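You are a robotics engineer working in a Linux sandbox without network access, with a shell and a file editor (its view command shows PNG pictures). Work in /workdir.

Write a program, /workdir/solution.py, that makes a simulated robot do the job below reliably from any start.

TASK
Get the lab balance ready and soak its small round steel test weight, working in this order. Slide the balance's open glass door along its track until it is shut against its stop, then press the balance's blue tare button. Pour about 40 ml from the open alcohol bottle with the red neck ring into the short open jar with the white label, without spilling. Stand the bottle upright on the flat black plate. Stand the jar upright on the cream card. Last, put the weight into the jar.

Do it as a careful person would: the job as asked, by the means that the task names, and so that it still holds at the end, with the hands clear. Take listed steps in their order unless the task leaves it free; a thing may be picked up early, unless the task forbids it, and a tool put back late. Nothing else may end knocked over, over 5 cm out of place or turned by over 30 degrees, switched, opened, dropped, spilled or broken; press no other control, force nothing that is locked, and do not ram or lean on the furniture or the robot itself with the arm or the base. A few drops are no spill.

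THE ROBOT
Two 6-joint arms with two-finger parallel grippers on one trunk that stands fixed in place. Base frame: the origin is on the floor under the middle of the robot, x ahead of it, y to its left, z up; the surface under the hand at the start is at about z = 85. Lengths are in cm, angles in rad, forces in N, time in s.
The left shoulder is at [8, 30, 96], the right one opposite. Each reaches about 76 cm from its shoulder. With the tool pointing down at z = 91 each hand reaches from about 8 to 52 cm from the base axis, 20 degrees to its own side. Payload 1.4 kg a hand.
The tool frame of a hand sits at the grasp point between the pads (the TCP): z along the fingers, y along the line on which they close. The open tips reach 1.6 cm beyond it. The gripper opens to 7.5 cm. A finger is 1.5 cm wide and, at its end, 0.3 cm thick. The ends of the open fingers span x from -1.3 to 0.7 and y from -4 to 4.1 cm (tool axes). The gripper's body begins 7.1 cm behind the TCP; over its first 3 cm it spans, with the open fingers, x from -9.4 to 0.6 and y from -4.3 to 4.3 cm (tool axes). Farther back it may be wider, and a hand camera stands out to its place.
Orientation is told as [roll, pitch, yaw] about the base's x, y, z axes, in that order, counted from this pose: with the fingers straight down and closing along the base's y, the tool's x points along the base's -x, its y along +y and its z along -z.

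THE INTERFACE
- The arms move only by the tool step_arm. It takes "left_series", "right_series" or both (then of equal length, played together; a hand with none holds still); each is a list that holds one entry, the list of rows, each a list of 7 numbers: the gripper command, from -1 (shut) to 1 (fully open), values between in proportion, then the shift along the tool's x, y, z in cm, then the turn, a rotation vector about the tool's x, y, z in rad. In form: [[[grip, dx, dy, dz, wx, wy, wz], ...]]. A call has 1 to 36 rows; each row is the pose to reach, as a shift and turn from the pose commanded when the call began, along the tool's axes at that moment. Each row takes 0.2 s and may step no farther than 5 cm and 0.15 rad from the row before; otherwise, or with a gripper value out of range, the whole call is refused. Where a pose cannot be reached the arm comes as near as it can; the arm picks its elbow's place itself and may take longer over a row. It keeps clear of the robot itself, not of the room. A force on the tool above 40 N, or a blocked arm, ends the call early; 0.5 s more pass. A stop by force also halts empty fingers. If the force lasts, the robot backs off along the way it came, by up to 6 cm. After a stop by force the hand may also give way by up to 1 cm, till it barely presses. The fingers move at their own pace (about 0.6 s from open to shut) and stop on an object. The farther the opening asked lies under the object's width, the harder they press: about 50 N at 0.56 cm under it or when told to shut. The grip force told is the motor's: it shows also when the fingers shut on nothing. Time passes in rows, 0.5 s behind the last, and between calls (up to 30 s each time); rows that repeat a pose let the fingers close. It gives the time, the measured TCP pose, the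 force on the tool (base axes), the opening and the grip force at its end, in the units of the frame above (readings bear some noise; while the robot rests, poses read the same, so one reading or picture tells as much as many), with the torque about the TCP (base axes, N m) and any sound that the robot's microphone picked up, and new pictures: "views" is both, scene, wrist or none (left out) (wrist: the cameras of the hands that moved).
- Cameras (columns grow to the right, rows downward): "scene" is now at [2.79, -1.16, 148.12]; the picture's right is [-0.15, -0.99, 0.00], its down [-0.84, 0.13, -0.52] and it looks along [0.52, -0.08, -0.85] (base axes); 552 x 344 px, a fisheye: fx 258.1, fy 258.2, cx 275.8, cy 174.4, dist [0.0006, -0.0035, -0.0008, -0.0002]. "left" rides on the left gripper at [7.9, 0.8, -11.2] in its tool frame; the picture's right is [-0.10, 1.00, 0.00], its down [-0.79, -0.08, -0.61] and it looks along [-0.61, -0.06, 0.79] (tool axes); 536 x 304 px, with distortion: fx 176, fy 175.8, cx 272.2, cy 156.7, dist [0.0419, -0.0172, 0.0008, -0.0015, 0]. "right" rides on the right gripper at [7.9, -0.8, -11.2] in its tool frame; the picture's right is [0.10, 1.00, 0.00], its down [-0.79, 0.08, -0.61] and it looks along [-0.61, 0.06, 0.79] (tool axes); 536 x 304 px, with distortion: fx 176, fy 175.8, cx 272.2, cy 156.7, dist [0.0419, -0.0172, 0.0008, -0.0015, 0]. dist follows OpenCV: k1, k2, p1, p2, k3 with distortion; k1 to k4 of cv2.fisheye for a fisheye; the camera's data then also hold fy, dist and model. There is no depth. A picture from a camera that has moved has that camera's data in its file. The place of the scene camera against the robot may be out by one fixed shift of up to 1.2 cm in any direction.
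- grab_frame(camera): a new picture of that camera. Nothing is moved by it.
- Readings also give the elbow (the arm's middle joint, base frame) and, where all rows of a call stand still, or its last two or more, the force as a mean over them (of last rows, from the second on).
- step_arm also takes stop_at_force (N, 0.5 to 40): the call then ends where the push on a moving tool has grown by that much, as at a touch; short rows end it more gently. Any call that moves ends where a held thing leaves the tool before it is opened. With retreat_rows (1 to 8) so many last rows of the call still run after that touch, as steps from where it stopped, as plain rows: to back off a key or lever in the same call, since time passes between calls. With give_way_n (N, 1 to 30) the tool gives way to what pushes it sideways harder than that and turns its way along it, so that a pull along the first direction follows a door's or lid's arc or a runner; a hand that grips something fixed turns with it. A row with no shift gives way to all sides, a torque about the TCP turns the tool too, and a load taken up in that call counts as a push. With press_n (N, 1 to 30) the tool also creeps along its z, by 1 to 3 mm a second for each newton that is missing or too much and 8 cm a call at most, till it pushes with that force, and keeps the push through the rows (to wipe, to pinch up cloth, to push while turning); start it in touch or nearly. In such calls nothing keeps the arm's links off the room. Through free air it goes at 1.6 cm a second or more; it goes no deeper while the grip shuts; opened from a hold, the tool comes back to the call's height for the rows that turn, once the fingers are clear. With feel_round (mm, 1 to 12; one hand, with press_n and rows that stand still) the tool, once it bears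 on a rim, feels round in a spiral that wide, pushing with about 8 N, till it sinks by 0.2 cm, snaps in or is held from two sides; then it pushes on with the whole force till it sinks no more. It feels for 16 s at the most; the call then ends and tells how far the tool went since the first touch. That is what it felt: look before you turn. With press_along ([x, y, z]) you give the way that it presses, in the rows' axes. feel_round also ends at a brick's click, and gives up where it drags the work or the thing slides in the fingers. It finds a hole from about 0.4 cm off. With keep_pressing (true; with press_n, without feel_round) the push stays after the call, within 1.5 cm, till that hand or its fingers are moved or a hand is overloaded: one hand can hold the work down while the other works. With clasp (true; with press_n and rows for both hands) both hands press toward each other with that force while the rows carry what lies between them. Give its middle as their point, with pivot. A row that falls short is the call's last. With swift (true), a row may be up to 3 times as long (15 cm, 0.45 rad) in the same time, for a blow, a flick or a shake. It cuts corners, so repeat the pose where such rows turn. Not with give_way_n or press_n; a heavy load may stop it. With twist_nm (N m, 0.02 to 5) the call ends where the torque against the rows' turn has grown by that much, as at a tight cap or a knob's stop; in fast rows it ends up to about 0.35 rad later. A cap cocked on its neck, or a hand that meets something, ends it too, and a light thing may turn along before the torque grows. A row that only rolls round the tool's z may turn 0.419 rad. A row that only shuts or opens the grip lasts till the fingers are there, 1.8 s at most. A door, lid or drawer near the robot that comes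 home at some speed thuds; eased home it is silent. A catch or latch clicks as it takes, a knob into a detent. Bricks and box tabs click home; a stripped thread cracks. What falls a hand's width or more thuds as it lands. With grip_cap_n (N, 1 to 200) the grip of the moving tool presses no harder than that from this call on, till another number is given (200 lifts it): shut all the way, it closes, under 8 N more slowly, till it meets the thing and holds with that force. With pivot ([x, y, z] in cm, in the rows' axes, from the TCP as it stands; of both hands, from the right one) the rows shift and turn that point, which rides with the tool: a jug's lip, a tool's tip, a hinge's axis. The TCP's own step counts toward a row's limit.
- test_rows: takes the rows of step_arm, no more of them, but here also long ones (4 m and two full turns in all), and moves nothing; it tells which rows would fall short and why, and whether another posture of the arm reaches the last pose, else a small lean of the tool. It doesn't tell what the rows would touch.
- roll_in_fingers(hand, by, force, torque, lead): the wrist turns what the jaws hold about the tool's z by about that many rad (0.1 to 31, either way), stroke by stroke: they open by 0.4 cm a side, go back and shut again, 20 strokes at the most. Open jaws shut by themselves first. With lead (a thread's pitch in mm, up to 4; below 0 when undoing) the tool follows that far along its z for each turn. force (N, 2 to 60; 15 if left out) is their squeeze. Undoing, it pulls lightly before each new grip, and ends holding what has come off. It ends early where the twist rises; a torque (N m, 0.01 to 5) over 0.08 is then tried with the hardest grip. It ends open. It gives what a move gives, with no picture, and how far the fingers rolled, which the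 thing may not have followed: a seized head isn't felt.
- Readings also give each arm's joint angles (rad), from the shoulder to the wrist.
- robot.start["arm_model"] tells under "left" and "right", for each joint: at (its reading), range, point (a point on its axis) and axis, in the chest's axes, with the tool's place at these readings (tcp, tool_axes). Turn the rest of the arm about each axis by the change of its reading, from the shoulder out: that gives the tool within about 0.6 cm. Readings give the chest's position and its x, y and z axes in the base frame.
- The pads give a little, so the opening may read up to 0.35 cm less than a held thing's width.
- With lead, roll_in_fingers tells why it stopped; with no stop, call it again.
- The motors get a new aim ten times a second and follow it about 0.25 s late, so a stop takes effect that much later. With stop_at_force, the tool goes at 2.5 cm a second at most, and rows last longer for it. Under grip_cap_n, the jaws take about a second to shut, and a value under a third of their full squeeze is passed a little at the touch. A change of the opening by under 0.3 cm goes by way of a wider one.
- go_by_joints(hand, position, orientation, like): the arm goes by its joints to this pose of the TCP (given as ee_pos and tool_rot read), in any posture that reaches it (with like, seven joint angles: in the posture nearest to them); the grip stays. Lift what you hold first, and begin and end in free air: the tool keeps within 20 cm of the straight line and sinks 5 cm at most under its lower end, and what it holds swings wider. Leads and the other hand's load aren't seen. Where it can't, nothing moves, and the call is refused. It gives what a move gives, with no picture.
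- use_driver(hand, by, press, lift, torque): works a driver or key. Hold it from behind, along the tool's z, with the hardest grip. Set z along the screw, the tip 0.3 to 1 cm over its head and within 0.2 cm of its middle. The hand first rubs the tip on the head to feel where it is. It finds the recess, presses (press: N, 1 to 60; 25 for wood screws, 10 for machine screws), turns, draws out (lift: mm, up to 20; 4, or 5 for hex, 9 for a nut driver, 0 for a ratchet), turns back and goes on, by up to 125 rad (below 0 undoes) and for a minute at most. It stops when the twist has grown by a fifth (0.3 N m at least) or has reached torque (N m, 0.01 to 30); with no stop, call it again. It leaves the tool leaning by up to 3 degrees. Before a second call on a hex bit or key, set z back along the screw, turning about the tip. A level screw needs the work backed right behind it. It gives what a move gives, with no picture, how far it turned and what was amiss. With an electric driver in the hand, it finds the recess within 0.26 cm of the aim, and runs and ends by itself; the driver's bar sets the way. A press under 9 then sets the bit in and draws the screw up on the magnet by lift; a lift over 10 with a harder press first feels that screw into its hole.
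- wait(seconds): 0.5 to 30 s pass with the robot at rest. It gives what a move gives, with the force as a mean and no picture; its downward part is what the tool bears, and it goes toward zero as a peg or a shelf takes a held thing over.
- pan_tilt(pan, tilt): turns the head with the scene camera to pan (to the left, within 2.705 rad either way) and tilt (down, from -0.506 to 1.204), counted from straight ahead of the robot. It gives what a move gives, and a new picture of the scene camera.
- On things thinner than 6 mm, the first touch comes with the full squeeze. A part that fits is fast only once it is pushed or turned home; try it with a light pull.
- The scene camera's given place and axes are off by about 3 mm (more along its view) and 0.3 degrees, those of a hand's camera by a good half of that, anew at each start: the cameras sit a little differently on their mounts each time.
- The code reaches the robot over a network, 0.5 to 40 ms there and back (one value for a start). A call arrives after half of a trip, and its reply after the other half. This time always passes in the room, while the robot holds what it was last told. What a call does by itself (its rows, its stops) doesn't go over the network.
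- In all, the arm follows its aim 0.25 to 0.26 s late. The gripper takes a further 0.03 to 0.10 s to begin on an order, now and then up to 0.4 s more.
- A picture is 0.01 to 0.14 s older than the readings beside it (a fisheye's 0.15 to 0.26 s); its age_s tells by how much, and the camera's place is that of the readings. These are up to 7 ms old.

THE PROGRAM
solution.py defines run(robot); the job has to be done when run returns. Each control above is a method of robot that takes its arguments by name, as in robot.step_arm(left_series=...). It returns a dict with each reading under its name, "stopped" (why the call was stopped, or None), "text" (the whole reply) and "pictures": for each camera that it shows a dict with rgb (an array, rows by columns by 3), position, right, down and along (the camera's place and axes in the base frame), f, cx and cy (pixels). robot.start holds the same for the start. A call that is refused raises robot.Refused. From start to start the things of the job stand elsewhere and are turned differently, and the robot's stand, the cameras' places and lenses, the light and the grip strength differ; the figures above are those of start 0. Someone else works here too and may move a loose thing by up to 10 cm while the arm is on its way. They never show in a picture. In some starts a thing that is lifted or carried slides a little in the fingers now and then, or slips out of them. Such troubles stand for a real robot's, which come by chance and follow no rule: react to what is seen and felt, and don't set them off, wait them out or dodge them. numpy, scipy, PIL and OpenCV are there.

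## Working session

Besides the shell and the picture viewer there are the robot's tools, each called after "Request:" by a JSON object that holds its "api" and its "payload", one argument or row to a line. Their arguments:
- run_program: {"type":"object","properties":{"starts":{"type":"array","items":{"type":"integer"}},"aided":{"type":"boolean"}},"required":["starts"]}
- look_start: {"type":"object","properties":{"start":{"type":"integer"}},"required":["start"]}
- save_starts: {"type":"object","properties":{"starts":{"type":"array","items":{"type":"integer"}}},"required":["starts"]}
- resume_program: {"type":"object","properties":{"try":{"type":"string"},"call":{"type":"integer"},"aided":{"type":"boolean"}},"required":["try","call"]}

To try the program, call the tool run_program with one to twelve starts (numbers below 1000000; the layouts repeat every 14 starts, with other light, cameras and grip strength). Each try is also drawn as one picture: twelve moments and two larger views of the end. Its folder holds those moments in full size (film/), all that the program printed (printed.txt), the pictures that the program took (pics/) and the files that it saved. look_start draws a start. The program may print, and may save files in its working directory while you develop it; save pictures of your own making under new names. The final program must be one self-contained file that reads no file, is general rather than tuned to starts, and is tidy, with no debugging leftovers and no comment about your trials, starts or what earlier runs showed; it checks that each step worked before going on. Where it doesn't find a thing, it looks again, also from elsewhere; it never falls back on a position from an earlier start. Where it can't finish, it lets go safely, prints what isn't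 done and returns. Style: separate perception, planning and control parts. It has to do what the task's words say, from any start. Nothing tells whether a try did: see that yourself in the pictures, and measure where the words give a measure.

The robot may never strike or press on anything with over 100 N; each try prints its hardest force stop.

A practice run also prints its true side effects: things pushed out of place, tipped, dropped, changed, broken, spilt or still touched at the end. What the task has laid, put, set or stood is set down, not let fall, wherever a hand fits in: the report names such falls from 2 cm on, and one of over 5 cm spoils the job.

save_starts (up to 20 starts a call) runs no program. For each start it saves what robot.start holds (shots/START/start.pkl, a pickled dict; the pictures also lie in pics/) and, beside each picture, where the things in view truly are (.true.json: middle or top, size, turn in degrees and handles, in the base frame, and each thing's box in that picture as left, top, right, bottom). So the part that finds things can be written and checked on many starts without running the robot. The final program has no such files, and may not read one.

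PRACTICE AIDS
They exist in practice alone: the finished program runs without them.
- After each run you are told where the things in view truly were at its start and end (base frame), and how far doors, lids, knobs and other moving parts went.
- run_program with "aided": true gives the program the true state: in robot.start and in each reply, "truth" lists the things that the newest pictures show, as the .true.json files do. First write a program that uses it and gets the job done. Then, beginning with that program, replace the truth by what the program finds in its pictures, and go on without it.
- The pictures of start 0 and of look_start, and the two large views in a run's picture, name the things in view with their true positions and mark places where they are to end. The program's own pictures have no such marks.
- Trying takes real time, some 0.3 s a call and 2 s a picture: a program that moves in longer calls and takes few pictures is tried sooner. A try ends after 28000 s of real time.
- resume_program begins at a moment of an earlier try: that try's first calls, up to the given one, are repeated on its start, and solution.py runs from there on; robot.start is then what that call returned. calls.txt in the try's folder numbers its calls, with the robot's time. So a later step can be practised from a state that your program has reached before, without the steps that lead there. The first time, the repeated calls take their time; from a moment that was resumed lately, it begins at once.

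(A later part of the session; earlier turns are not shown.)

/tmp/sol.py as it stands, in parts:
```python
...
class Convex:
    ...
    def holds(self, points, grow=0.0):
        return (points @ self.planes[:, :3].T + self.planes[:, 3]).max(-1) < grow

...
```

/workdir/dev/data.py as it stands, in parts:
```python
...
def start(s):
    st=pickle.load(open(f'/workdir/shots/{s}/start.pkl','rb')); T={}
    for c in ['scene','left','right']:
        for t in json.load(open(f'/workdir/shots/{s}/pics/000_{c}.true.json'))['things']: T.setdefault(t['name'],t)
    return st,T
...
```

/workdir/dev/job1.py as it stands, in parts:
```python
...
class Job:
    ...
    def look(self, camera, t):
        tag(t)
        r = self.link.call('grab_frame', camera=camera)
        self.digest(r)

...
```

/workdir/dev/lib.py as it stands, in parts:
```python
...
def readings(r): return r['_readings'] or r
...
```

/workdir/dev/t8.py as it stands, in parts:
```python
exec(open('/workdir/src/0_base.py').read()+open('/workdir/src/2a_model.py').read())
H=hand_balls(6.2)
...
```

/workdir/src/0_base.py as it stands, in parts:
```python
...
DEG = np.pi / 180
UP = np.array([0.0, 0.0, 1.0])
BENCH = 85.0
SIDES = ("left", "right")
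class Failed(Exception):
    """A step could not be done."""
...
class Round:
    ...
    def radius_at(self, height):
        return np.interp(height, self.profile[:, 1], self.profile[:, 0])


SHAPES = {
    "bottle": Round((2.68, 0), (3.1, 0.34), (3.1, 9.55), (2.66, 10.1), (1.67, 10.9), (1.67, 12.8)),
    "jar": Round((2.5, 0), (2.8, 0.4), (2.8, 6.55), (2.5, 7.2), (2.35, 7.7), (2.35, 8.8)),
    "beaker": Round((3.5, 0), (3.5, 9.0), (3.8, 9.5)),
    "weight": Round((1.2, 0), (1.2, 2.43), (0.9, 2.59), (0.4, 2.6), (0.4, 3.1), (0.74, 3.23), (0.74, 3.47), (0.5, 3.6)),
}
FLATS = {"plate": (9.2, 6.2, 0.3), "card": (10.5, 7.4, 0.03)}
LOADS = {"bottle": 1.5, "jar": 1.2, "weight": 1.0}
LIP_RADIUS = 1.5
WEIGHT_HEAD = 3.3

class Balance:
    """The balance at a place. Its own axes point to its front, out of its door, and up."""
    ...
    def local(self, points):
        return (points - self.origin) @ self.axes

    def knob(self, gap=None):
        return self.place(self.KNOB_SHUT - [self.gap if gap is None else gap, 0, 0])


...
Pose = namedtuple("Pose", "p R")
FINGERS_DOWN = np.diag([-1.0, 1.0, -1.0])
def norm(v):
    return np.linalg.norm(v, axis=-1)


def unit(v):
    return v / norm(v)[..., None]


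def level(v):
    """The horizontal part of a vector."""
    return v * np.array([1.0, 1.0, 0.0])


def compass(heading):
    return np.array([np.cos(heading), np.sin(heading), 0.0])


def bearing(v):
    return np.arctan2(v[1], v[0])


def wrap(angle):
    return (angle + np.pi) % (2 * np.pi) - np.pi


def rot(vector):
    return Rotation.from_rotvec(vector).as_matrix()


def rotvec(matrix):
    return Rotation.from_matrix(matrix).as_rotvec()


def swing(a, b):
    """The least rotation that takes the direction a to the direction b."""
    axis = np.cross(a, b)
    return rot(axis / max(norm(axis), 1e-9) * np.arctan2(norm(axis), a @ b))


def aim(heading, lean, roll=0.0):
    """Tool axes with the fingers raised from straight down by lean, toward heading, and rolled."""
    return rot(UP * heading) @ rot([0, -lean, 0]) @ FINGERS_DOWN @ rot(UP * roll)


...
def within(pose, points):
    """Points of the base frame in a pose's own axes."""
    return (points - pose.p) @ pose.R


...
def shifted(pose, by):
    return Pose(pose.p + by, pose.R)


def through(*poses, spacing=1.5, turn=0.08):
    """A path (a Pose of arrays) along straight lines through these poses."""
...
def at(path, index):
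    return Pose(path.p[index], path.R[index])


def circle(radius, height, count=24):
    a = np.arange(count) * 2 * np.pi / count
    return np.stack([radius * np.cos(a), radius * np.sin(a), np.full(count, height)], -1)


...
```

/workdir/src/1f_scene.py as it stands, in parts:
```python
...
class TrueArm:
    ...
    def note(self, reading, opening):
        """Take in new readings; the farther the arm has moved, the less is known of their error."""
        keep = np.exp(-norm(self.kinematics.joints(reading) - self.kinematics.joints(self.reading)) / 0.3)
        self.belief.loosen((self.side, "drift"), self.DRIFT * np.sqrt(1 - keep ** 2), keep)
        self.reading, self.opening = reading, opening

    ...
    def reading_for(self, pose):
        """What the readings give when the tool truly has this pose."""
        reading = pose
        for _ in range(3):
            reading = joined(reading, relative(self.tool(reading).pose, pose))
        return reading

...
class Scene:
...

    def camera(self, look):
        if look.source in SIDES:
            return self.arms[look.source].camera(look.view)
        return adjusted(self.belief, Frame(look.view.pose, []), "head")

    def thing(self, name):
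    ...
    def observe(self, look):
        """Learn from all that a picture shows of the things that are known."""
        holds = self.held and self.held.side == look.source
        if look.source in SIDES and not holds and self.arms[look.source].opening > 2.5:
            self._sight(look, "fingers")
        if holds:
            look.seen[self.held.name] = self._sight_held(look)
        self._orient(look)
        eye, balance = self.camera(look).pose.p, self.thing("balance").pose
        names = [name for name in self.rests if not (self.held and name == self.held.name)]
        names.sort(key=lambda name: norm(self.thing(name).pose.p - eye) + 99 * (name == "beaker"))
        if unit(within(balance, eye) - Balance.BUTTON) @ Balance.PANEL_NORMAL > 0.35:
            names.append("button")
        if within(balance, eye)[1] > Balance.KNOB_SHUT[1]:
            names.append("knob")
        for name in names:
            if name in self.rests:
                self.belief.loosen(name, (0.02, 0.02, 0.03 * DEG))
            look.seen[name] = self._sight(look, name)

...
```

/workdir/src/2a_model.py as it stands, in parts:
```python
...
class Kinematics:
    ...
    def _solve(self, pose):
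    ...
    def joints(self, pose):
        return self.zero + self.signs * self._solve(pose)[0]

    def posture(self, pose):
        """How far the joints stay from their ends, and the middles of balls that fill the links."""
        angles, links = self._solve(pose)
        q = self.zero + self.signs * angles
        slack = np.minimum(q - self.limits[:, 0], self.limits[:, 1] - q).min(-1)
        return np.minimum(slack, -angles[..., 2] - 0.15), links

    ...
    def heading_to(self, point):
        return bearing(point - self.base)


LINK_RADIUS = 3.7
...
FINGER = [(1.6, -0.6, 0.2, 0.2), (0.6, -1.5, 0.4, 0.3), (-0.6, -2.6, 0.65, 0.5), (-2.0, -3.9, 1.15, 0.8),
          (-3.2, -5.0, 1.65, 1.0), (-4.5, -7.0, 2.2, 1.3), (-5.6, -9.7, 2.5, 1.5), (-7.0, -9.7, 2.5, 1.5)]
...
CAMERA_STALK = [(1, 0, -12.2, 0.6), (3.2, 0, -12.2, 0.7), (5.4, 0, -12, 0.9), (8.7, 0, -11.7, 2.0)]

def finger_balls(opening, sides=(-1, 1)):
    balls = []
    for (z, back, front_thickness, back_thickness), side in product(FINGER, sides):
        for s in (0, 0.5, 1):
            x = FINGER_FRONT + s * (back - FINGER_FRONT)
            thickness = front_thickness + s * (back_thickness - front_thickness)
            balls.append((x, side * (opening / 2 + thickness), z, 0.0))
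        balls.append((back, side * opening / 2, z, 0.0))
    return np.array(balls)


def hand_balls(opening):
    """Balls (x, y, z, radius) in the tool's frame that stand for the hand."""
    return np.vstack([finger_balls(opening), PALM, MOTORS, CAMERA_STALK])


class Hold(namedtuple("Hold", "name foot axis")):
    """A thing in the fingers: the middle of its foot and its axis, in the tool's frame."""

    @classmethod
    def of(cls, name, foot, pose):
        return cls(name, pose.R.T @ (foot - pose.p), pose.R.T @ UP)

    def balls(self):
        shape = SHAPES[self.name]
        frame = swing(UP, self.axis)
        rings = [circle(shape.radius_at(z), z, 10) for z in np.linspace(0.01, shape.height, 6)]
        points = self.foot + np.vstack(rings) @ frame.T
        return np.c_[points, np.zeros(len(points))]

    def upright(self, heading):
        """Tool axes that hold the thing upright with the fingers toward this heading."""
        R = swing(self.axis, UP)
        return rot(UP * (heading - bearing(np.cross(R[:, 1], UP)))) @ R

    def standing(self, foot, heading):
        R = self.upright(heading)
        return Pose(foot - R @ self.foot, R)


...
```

```bash
cd /workdir; mkdir -p dev/old; cp src/2a_model.py src/2b_plan.py src/3_control.py dev/old/; python3 - <<'EOF'
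p='src/2a_model.py'; s=open(p).read()
s='\n\n'+s
s=s.replace('''    def posture(self, pose):
        """How far the joints stay from their ends, and the middles of balls that fill the links."""
        angles, links = self._solve(pose)
        q = self.zero + self.signs * angles
''','''    def posture(self, pose, offsets=0):
        """How far the joints' readings stay from their ends, and the middles of balls that fill the links."""
        angles, links = self._solve(pose)
        q = self.zero + self.signs * angles - offsets
''')
i=s.index('class Hold(')
s=s[:i]+'''def mouth_fit(points, radius):
    """How deep points can hang in a round mouth, counted from the lowest, and the middle of that mouth."""
    fit = None
    for depth in np.arange(0.5, SHAPES["jar"].height - 0.6, 0.25):
        middle, needed = cv2.minEnclosingCircle(np.float32(points[points[:, 2] < points[:, 2].min() + depth, :2]))
        if needed > radius and fit:
            break
        fit = depth, np.r_[middle, points[:, 2].min() + depth]
    return fit


class Hold(namedtuple("Hold", "name foot axis")):
    """A thing in the fingers: the middle of its foot and its axis, in the tool's frame."""

    @classmethod
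    def of(cls, name, thing, tool):
        return cls(name, within(tool, thing.p), thing.R[:, 2] @ tool.R)

    def balls(self):
        rings = [circle(radius, z, 12) for radius, z in SHAPES[self.name].profile]
        rings.append(circle(SHAPES[self.name].radius, 0.35 * SHAPES[self.name].height, 12))
        points = self.foot + np.vstack(rings) @ swing(UP, self.axis).T
        return np.c_[points, np.zeros(len(points))]

    def upright(self, heading):
        """Tool axes that hold the thing upright with the fingers toward this heading."""
        R = swing(self.axis, UP)
        return rot(UP * (heading - bearing(np.cross(R[:, 1], UP)))) @ R

    def standing(self, foot, heading):
        R = self.upright(heading)
        return Pose(foot - R @ self.foot, R)


def box_distance(points, low, high):
    d = np.maximum(np.array(low) - points, points - np.array(high))
    return norm(np.maximum(d, 0)) + np.minimum(d.max(-1), 0)


class World:
    """What the scene holds at one moment, as the planner needs it."""

    def __init__(self, scene):
        self.balance = Balance(*scene.belief["balance"], scene.belief["gap"][0])
        self.things = {name: scene.thing(name).pose for name in scene.resting() if name != "balance"}
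        self.clutter = scene.clutter
        self.kinematics = {side: arm.kinematics for side, arm in scene.arms.items()}
        self.offsets = {side: scene.belief[side, "offsets"] for side in SIDES}

    def top(self, name):
        """The middle of a flat thing's upper face."""
        return self.things[name].p + UP * FLATS[name][2]

    def distance(self, points, skip=()):
        """From each point to the nearest known obstacle above the bench."""
        distances = [np.full(points.shape[:-1], 50.0)]
        if "balance" not in skip:
            q = self.balance.local(points)
            panel = (q - Balance.BUTTON) @ Balance.PANEL_NORMAL + 0.25
            distances += [box_distance(q, (-16.6, -10.6, 0), (6.5, 10.6, 31)),
                          np.maximum(box_distance(q, (5, -10.3, 0), (16.8, 10.3, 8)), panel),
                          box_distance(q, (-11.2 - self.balance.gap, 9.6, 8), (0, 10.5, 30))]
            if "knob" not in skip:
                distances.append(norm(points - self.balance.knob()) - 1.0)
        for name in (set(self.things) & set(SHAPES)) - set(skip):
            q = within(self.things[name], points)
            out, over = norm(q[..., :2]) - SHAPES[name].radius_at(q[..., 2]), q[..., 2] - SHAPES[name].height
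            distances.append(np.where((out > 0) & (over > 0), np.hypot(out, over), np.maximum(out, over)))
        return np.min(distances, 0)


'''
s=s.replace('''def finger_balls(opening, sides=(-1, 1)):
    balls = []
    for (z, back, front_thickness, back_thickness), side in product(FINGER, sides):''','''def finger_balls(opening, sides=(-1, 1), sections=FINGER):
    balls = []
    for (z, back, front_thickness, back_thickness), side in product(sections, sides):''')
s=s.replace('''def mouth_fit(points, radius):
    """How deep points can hang in a round mouth, counted from the lowest, and the middle of that mouth."""
    fit = None
''','''def mouth_fit(hold, opening, R, radius):
    """How deep a held thing can hang in a round mouth, and the middle of that mouth from the TCP."""
    sections = ndimage.zoom(np.array(FINGER), (5, 1), order=1)
    points, fit = np.vstack([finger_balls(opening, sections=sections), hold.balls()])[:, :3] @ R.T, None
''')
open(p,'w').write(s)

p='src/1f_scene.py'; s=open(p).read()
s=s.replace('''    def camera(self, look):
        if look.source in SIDES:''','''    def resting(self):
        """The names of the known things that are in no hand."""
        return [name for name in self.rests if not (self.held and name == self.held.name)]

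    def camera(self, look):
        if look.source in SIDES:''')
s=s.replace('''        names = [name for name in self.rests if not (self.held and name == self.held.name)]
        names.sort(key=lambda name: norm(self.thing(name).pose.p - eye) + 99 * (name == "beaker"))
''','''        names = sorted(self.resting(), key=lambda name: norm(self.thing(name).pose.p - eye) + 99 * (name == "beaker"))
''')
open(p,'w').write(s)
EOF
cat > src/2b_plan.py <<'EOF'
OPEN = 7.5
# How each thing is taken: the opening, the leans to try with what each costs, and the approach's length.
GRIPS = {
    "bottle": (OPEN, {68: 0.0, 62: 0.3, 74: 0.5}, 7.0),
    "jar": (OPEN, {50: 0.0, 58: 0.1, 66: 0.3, 40: 0.4, 72: 0.8}, 7.0),
    "weight": (5.0, {30: 0.0, 22: 0.2, 38: 0.1, 44: 0.3, 50: 0.6, 56: 1.2}, 4.5),
}
WEIGHT_PINCH = np.array([0.15, 0.0, 1.2])
KNOB_BY_FINGERS = np.array([-0.3, 0.0, 0.85])
CARRYING_HEIGHT = 2.2

Grasp = namedtuple("Grasp", "score side foot near pose")
Placing = namedtuple("Placing", "score heading")
Reach = namedtuple("Reach", "score side R")


def grasp_pose(name, foot, heading, lean):
    R = aim(heading, lean)
    if name == "weight":
        return Pose(foot + UP * WEIGHT_HEAD - R @ WEIGHT_PINCH, R)
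    height = max(6.8 if name == "bottle" else 4.6, 3.9 - (R @ CAMERA_STALK[-1][:3])[2])
    return Pose(foot + UP * height + 0.2 * compass(heading), R)


def backed_off(name, pose):
    """The pose from which the fingers slide round a thing, or to which they leave it."""
    fingers = pose.R[:, 2]
    return shifted(pose, -GRIPS[name][2] * (fingers if name == "weight" else unit(level(fingers)) - 0.1 * UP))


def behind_knob(balance, R, gap, out=0.0):
    """The pose in which the side of the shut fingers touches the back of the knob."""
    return Pose(balance.knob(gap) + balance.axes @ (-1.05, out, 0) - R @ KNOB_BY_FINGERS, R)


def over_button(balance, R, height):
    """The pose that has the leading corner of the shut fingertips this high over the button's middle."""
    normal = balance.axes @ Balance.PANEL_NORMAL
    corner = np.array([np.clip(-2.5 * R[:, 0] @ normal, -0.55, 0.55), 0, 1.55])
    return Pose(balance.place(Balance.BUTTON) + height * normal - R @ corner, R)


class Pour(namedtuple("Pour", "score heading way lift")):
    """Tipping the bottle along the level direction way, its lip ending lift above the jar's mouth."""

    def pose(self, hold, jar, tilt):
        upright, degrees = hold.upright(self.heading), np.asarray(tilt) / DEG
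        lip = hold.foot + SHAPES["bottle"].height * hold.axis + LIP_RADIUS * upright.T @ self.way
        back = np.interp(degrees, (0, 30, 55, 70), (8.0, 5.0, 1.8, 0.6))
        above = (np.interp(degrees, (0, 30, 55, 70, 78), (6.2, 6.2, 2.8, 0.7, 0))
                 + np.interp(degrees, (0, 55), (0, self.lift)))
        place = jar + UP * (SHAPES["jar"].height + above[..., None]) - self.way * back[..., None]
        R = rot(np.asarray(tilt)[..., None] * np.cross(UP, self.way)) @ upright
        return Pose(place - R @ lip, R)


class Dip(namedtuple("Dip", "score R")):
    """Lowering the held weight through the jar's mouth with these tool axes."""

    def poses(self, hold, opening, jar):
        """The pose just above the mouth and the deepest one."""
        depth, mouth = mouth_fit(hold, opening + 0.4, self.R, MOUTH_RADIUS - 0.3)
        deep = Pose(jar + UP * SHAPES["jar"].height - mouth, self.R)
        return shifted(deep, UP * (depth + 1.5)), deep


def best_of(options):
    options = [option for option in options if option is not None]
    return max(options, key=lambda option: option.score) if options else None


def parked(kinematics):
    """Where a hand waits: beside its shoulder, out of the other's way and of the head's view."""
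    heading = 60 * DEG * np.sign(kinematics.base[1])
    return Pose(level(kinematics.base) + 24 * compass(heading) + UP * (BENCH + 16), aim(heading, 28 * DEG))


def sweep(kinematics, a, b):
    """A path from a to b that swings about the shoulder."""
    base = level(kinematics.base)
    first, turn = bearing(a.p - base), wrap(bearing(b.p - base) - bearing(a.p - base))
    back, radii = rot(-UP * turn), norm(level(np.array([a.p, b.p]) - base))
    straight = through(a, Pose(base + back @ (b.p - base), back @ b.R))
    s = np.linspace(0, 1, max(len(straight.p), int(abs(turn) * max(*radii, 20) / 1.5) + 2))
    radius = np.interp(s, (0, 1), radii)
    points = np.stack([base[0] + radius * np.cos(first + s * turn), base[1] + radius * np.sin(first + s * turn),
                       a.p[2] + s * (b.p[2] - a.p[2])], -1)
    return Pose(points, rot(s[:, None] * turn * UP) @ rot(s[:, None] * rotvec(back @ b.R @ a.R.T)) @ a.R)


class Planner:
    """Chooses hands, poses and paths that are in reach and clear of what the world holds."""

    def __init__(self, world):
        self.world, self.kinematics = world, world.kinematics

    def slack(self, side, path):
        return self.kinematics[side].posture(path, self.world.offsets[side])[0].min()

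    def room(self, side, path, opening, hold=None, skip=()):
        """The room at each pose of a path, in cm; a joint near its end counts as little room."""
        balls = hand_balls(opening)
        if hold is not None:
            balls, skip = np.vstack([balls, hold.balls()]), skip + (hold.name,)
        slack, links = self.kinematics[side].posture(path, self.world.offsets[side])
        points = np.concatenate([path.p[:, None] + np.einsum("nij,kj->nki", path.R, balls[:, :3]), links], 1)
        radii = np.r_[balls[:, 3], np.full(links.shape[1], LINK_RADIUS)]
        known = np.minimum(self.world.distance(points, skip), points[..., 2] - BENCH + 1.0) - radii
        # The clutter also holds the room that is merely hidden, so it may be grazed as a last resort.
        clutter = self.world.clutter.distance(points) - radii
        return np.minimum(np.minimum(known, np.maximum(clutter, 0.7 + 0.2 * clutter)).min(1), (slack - 0.03) * 25)

    def headings(self, side, point, span, step):
        """Headings round the straight one from the shoulder, each with its offset in degrees."""
        straight = self.kinematics[side].heading_to(point)
        return [(straight + offset * DEG, abs(offset)) for offset in range(-span, span + 1, step)]

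    def lookouts(self, side, point):
        """Poses in free air from which the hand's camera looks over the bench toward a point."""
        base, straight = level(self.kinematics[side].base), self.kinematics[side].heading_to(point)
        for turn, reach, lean, height in ((0, 30, 28, 17), (-8, 36, 42, 20), (12, 27, 22, 15), (-18, 27, 32, 18),
                                          (6, 23, 15, 14), (20, 33, 38, 22)):
            heading = straight + turn * DEG
            pose = Pose(base + reach * compass(heading) + UP * (BENCH + height), aim(heading, lean * DEG))
            if self.room(side, through(pose, pose), OPEN).min() > 2.5:
                yield pose

    def _detour(self, side, pose, height, reach, style):
        base = level(self.kinematics[side].base)
        out = level(pose.p - base)
        far = base + unit(out) * min(norm(out), reach) + UP * max(pose.p[2], height)
        R = aim(bearing(out), 55 * DEG) if style == "straighten" else pose.R
        corner = level(far) + UP * pose.p[2] if style == "back" else level(pose.p) + UP * far[2]
        return [pose] + ([Pose(corner, pose.R)] if style in ("back", "up") else []) + [Pose(far, R)]

    def route(self, side, start, goal, opening, hold=None, lowest=0.0):
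        """The cheapest path with room to spare. A held thing stays upright, and low where it can."""
        if hold is None:
            heights, styles = BENCH + np.array([0, 12, 17, 22]), ("slant", "up", "back", "straighten")
        else:
            under = (hold.balls()[:, :3] @ start.R[2]).min()
            heights, styles = BENCH - under + np.array([CARRYING_HEIGHT, 6, 12, 16]), ("up", "back")
        options = []
        for height, reach, first, last in product(heights, (99, 58, 50, 42, 34, 26), styles, styles):
            out = self._detour(side, start, max(height, lowest), reach, first)
            back = self._detour(side, goal, max(height, lowest), reach, last)[::-1]
            corners = np.array([pose.p for pose in out + back])
            cost = norm(np.diff(corners, axis=0)).sum() + 6 * ((first == "straighten") + (last == "straighten"))
            options.append((round(cost + (3 * height if hold else 0), 2), out, back))
        best, tried = (-np.inf, None), set()
        for cost, out, back in sorted(options, key=lambda option: option[0]):
            key = tuple(np.round([pose.p for pose in out + back], 1).ravel()) + (cost,)
            if key in tried:
                continue
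            tried.add(key)
            parts = [through(*out), sweep(self.kinematics[side], out[-1], back[0]), through(*back)]
            path = Pose(np.concatenate([x.p for x in parts]), np.concatenate([x.R for x in parts]))
            room, gone = self.room(side, path, opening, hold), lengths_along(path)
            wanted = np.minimum(2.5, np.minimum(room[0] + 0.2 * gone, room[-1] + 0.2 * (gone[-1] - gone)) - 0.3)
            spare = (room - wanted).min()
            if spare >= 0:
                return path
            if spare > best[0] and room.min() > min(0.6, room[0] - 0.2, room[-1] - 0.2):
                best = (spare, path)
        if best[1] is None:
            raise Failed(f"there is no free way for the {side} hand")
        return best[1]

    def door(self):
        """The hand and tool axes with which to push the door shut by its knob."""
        balance, options = self.world.balance, []
        for side, offset, lean in product(SIDES, range(-35, 36, 5), (70, 78, 86, 94)):
            R = aim(bearing(-balance.axes[:, 1]) + offset * DEG, lean * DEG)
            corners = (balance.gap + 1.5, 6), (balance.gap + 1.5, 0), (-2, 0), (0, 6)
            path = through(*[behind_knob(balance, R, gap, out) for gap, out in corners], spacing=3)
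            room = self.room(side, shifted(path, 1.5 * balance.axes[:, 1]), 3.0, skip=("knob",)).min()
            reach = (self.slack(side, shifted(path, -0.6 * balance.axes[:, 1])) - 0.03) * 25
            if min(room, reach) > 0.5:
                options.append(Reach(min(room, 1.5) + min(reach / 2, 3) - abs(offset) / 12 - abs(lean - 78) / 40,
                                     side, R))
        return best_of(options)

    def button(self):
        """The hand and tool axes with which to press the tare button with shut fingertips."""
        balance, options = self.world.balance, []
        normal = balance.axes @ Balance.PANEL_NORMAL
        for side in SIDES:
            for (heading, offset), lean, roll in product(self.headings(side, balance.place(Balance.BUTTON), 45, 15),
                                                         range(20, 71, 5), (0, -40, 40, -80, 80)):
                R = aim(heading, lean * DEG, roll * DEG)
                path = through(over_button(balance, R, 4), over_button(balance, R, 0), spacing=4)
                slack = self.slack(side, shifted(path, -1.5 * normal))
                if slack > 0.12:
                    room = self.room(side, shifted(path, 2 * normal), 0.0).min()
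                    around = self.room(side, path, 3.0, skip=("balance",)).min()
                    slant = np.arccos(-R[:, 2] @ normal) / DEG
                    if min(room, around) > 0.7:
                        options.append(Reach(min(room, 1.6) + min(around, 3) + min(slack * 6, 2) - slant / 20
                                             - abs(roll) / 80 - offset / 90, side, R))
        return best_of(options)

    def grasp(self, side, name, lean):
        """The best way for this hand to take a standing thing with this lean (degrees)."""
        foot, options = self.world.things[name].p, []
        for heading, offset in self.headings(side, foot, 48, 8):
            pose = grasp_pose(name, foot, heading, lean * DEG)
            path = through(backed_off(name, pose), pose, shifted(pose, 2.5 * UP), spacing=2.5)
            room = self.room(side, path, GRIPS[name][0], skip=(name,)).min()
            if room > 0.3:
                options.append(Grasp(min(room, 2.5) - offset / 60, side, foot, at(path, 0), pose))
        return best_of(options)

    def take(self, name, uses):
        """The best grasp of a thing after which each of uses(planner, side, hold) still has a plan."""
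        options = []
        for side, (lean, cost) in product(SIDES, GRIPS[name][1].items()):
            grasp = self.grasp(side, name, lean)
            if grasp is not None:
                plans = [use(self, side, Hold.of(name, self.world.things[name], grasp.pose)) for use in uses]
                if all(plans):
                    scores = [grasp.score] + [plan.score for plan in plans]
                    options.append(grasp._replace(score=min(scores) + np.mean(scores) - 2 * cost))
        return best_of(options)

    def placing(self, side, hold, foot=None):
        """The best heading for this hand to stand the held thing on its support, or at foot, and leave it."""
        foot, options = self.world.top(SUPPORTS[hold.name]) if foot is None else foot, []
        for heading, offset in self.headings(side, foot, 48, 8):
            pose = hold.standing(foot, heading)
            path = through(shifted(pose, 2 * UP), pose, backed_off(hold.name, pose), spacing=2.5)
            room = min(self.room(side, path, GRIPS[hold.name][0], skip=(hold.name,)).min(),
                       self.room(side, at(path, slice(1)), GRIPS[hold.name][0], hold).min() + 0.5)
            if room > 0.3:
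                options.append(Placing(min(room, 2.5) - offset / 60, heading))
        return best_of(options)

    def dipping(self, side, hold):
        """The best way for this hand to lower the held weight into the jar."""
        jar, options = self.world.things["jar"].p, []
        for heading, offset in self.headings(side, jar, 40, 8):
            dip = Dip(0, hold.upright(heading))
            room = self.room(side, through(*dip.poses(hold, 1.4, jar), spacing=3.5), 3.0, hold, skip=("jar",)).min()
            if room > 0.3:
                options.append(dip._replace(score=min(room, 2.5) - offset / 60))
        return best_of(options)

    def pour(self, side, hold):
        """The best way to tip the held bottle over the jar, with the stream clear of the fingers."""
        jar, tilts, options = self.world.things["jar"].p, np.array([0, 15, 30, 45, 55, 65, 72, 80, 86]) * DEG, []
        for (heading, offset), turn, forward in product(self.headings(side, jar, 75, 15), (-1, 1), (25, 35, 45)):
            for lift in (1.8, 2.3, 2.8, 3.3, 3.8):
                plan = Pour(0, heading, compass(heading + turn * (90 - forward) * DEG), lift)
                path = plan.pose(hold, jar, tilts)
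                slack = self.slack(side, path)
                if slack < 0.12:
                    break
                if self.room(side, path, 6.2, hold).min() > 0.8:
                    room = self.room(side, path, 6.2, hold, skip=("jar",)).min()
                    options.append(plan._replace(score=min(room, 2.5) + min(slack * 4, 1.2) - 1.2 - offset / 150
                                                 - (lift - 1.8) / 2 - max(0, 40 - forward) / 25))
                    break
        return best_of(options)


EOF
cat > src/3_control.py <<'EOF'
# ======================================================================================
# Control
# ======================================================================================

class Link:
    """The robot's calls, with the newest readings kept."""

    def __init__(self, robot):
        self.robot, self.readings = robot, robot.start

    def call(self, tool, **arguments):
        try:
            reply = getattr(self.robot, tool)(**arguments)
        except self.robot.Refused as refusal:
            raise Failed(f"the robot refused {tool}: {refusal}")
        if "left_ee_pos" in reply:
            self.readings = reply
        return reply

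    def pose(self, side):
        R = Rotation.from_euler("xyz", self.readings[side + "_tool_rot"]).as_matrix() @ FINGERS_DOWN
        return Pose(np.array(self.readings[side + "_ee_pos"], float), R)


def paced(path, speed, spin, extra=0.0):
    """Split a path, counted extra cm longer, into calls of poses 0.2 s apart that start and end gently."""
    turns = rotvec(path.R[1:] @ np.swapaxes(path.R[:-1], 1, 2))
    rows = np.maximum((norm(np.diff(path.p, axis=0)) + extra / len(turns)) / speed, norm(turns) / spin) / 0.2
    rows = np.r_[0, np.cumsum(rows + 1e-6)]
    ends = np.linspace(0, rows[-1], int(rows[-1] / 27) + 2)
    for low, high in zip(ends, ends[1:]):
        count = int(np.ceil(high - low)) + (2 if high - low > 1 else 0)
        pace = np.minimum(np.minimum(np.arange(count) + 1, count - np.arange(count)), 3)
        index = np.interp(low + (high - low) * np.cumsum(pace) / pace.sum(), rows, np.arange(len(rows)))
        whole = np.minimum(index.astype(int), len(turns) - 1)
        part = (index - whole)[:, None]
        yield Pose(path.p[whole] + part * (path.p[whole + 1] - path.p[whole]),
                   rot(part * turns[whole]) @ path.R[whole])


class Arm:
    """Moves one arm to true poses. Its joints are springs with friction, so the commands lead them."""

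    STIFFNESS = np.array([8000, 8000, 8000, 1000, 1000, 1000.0])
    PLAY = np.array([0.25, 0.7, 0.55, 0.55, 0.3, 0.25]) * DEG
    MOST_TRIM = np.array([0.5, 1.0, 1.0, 2.0, 1.0, 1.0]) * DEG

    def __init__(self, link, true):
        self.link, self.true, self.side, self.kinematics = link, true, true.side, true.kinematics
        self.command, self.grip, self.force = true.reading, 1.0, np.zeros(3)

    @property
    def pose(self):
        return self.true.tool().pose

    @property
    def opening(self):
        return self.true.opening

    def _lead(self, q, force):
        """By how much the joints' commands must lead for the tool to exert this force."""
        tool, points, axes = self.kinematics.forward(q)
        return np.cross(axes, tool.p - points) @ force / self.STIFFNESS

    def _led(self, reading, lead):
        """The command that is ahead of a reading by these joint angles."""
        q = self.kinematics.joints(reading)
        led = np.clip(q + lead, *(self.kinematics.limits.T + [[0.02], [-0.02]]))
        plain, ahead = self.kinematics.forward(q)[0], self.kinematics.forward(led)[0]
        return Pose(reading.p + ahead.p - plain.p, ahead.R @ plain.R.T @ reading.R)

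    def _trim(self):
        """How far the joints' commands are ahead of their readings, beyond what the force needs."""
        q = self.kinematics.joints(self.true.reading)
        return self.kinematics.joints(self.command) - q - self._lead(q, self.force)

    def _send(self, poses):
        """Play commanded poses; False if the robot ended the call early."""
        steps = through(self.command, *poses, spacing=4.8, turn=0.145)
        for first in range(1, len(steps.p), 36):
            part, (p, R) = at(steps, slice(first, first + 36)), self.command
            rows = np.c_[np.full(len(part.p), self.grip), (part.p - p) @ R, rotvec(R.T @ part.R)]
            reply = self.link.call("step_arm", **{self.side + "_series": [rows.tolist()]})
            self.true.note(self.link.pose(self.side), reply[self.side + "_opening"])
            if reply["stopped"] or "out of reach" in reply["text"]:
                self.command, self.force = self.true.reading, np.zeros(3)
                return False
            self.command = at(part, -1)
        return True

    def follow(self, path, speed=15.0, spin=0.6, force=None, fresh=False):
        """Move along a path, the tool's push changing to force on the way. fresh forgets the trim."""
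        force = self.force if force is None else np.array(force, float)
        for poses in paced(path, speed, spin, norm(force - self.force) / 1.5):
            q, trim = self.kinematics.joints(self.true.reading), self._trim()
            play = np.clip(trim, -self.PLAY, self.PLAY)
            trim = np.zeros(6) if fresh else np.clip(trim - play, -self.MOST_TRIM, self.MOST_TRIM)
            commands = []
            for p, R, push in zip(poses.p, poses.R, np.linspace(self.force, force, len(poses.p) + 1)[1:]):
                reading = self.true.reading_for(Pose(p, R))
                goal = self.kinematics.joints(reading)
                play, q = np.clip(play + 6 * (goal - q), -self.PLAY, self.PLAY), goal
                commands.append(self._led(reading, play + trim + self._lead(q, push)))
            self.force = force
            if not self._send(commands):
                return False
        return True

    def move(self, *poses, **how):
        return self.follow(through(self.pose, *poses), **how)

    def settle(self, goal, tolerance=0.15, tries=4):
        """In free air, correct until the tool is at goal; gives the distance that is left."""
        for _ in range(tries):
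            if norm(self.pose.p - goal.p) < tolerance and norm(rotvec(self.pose.R @ goal.R.T)) < tolerance * 4 * DEG:
                break
            if (abs(self._trim()) > self.PLAY + self.MOST_TRIM).any():
                # So large a trim is not real: the robot has set its command anew.
                self.command = self._led(self.true.reading, self._lead(self.kinematics.joints(goal), self.force))
            self.move(goal, speed=5.0, spin=0.3)
        return norm(self.pose.p - goal.p)

    def set_opening(self, width):
        grip = float(np.clip(2 * width / OPEN - 1, -1, 1))
        if grip != self.grip:
            self.grip = grip
            self._send([self.command] * 4)


EOF
python3 - <<'EOF'
p='/workdir/src/0_base.py'; s=open(p).read()
s=s.replace('''LOADS = {"bottle": 1.5, "jar": 1.2, "weight": 1.0}
LIP_RADIUS = 1.5
''','''SUPPORTS = {"bottle": "plate", "jar": "card"}
LOADS = {"bottle": 1.5, "jar": 1.0, "weight": 1.0}
LIP_RADIUS = 1.5
MOUTH_RADIUS = 2.15
''')
s=s.replace('''def circle(radius''','''def lengths_along(path):
    return np.r_[0, np.cumsum(norm(np.diff(path.p, axis=0)))]


def circle(radius''')
open(p,'w').write(s)
EOF
```

```text
(no output)
```

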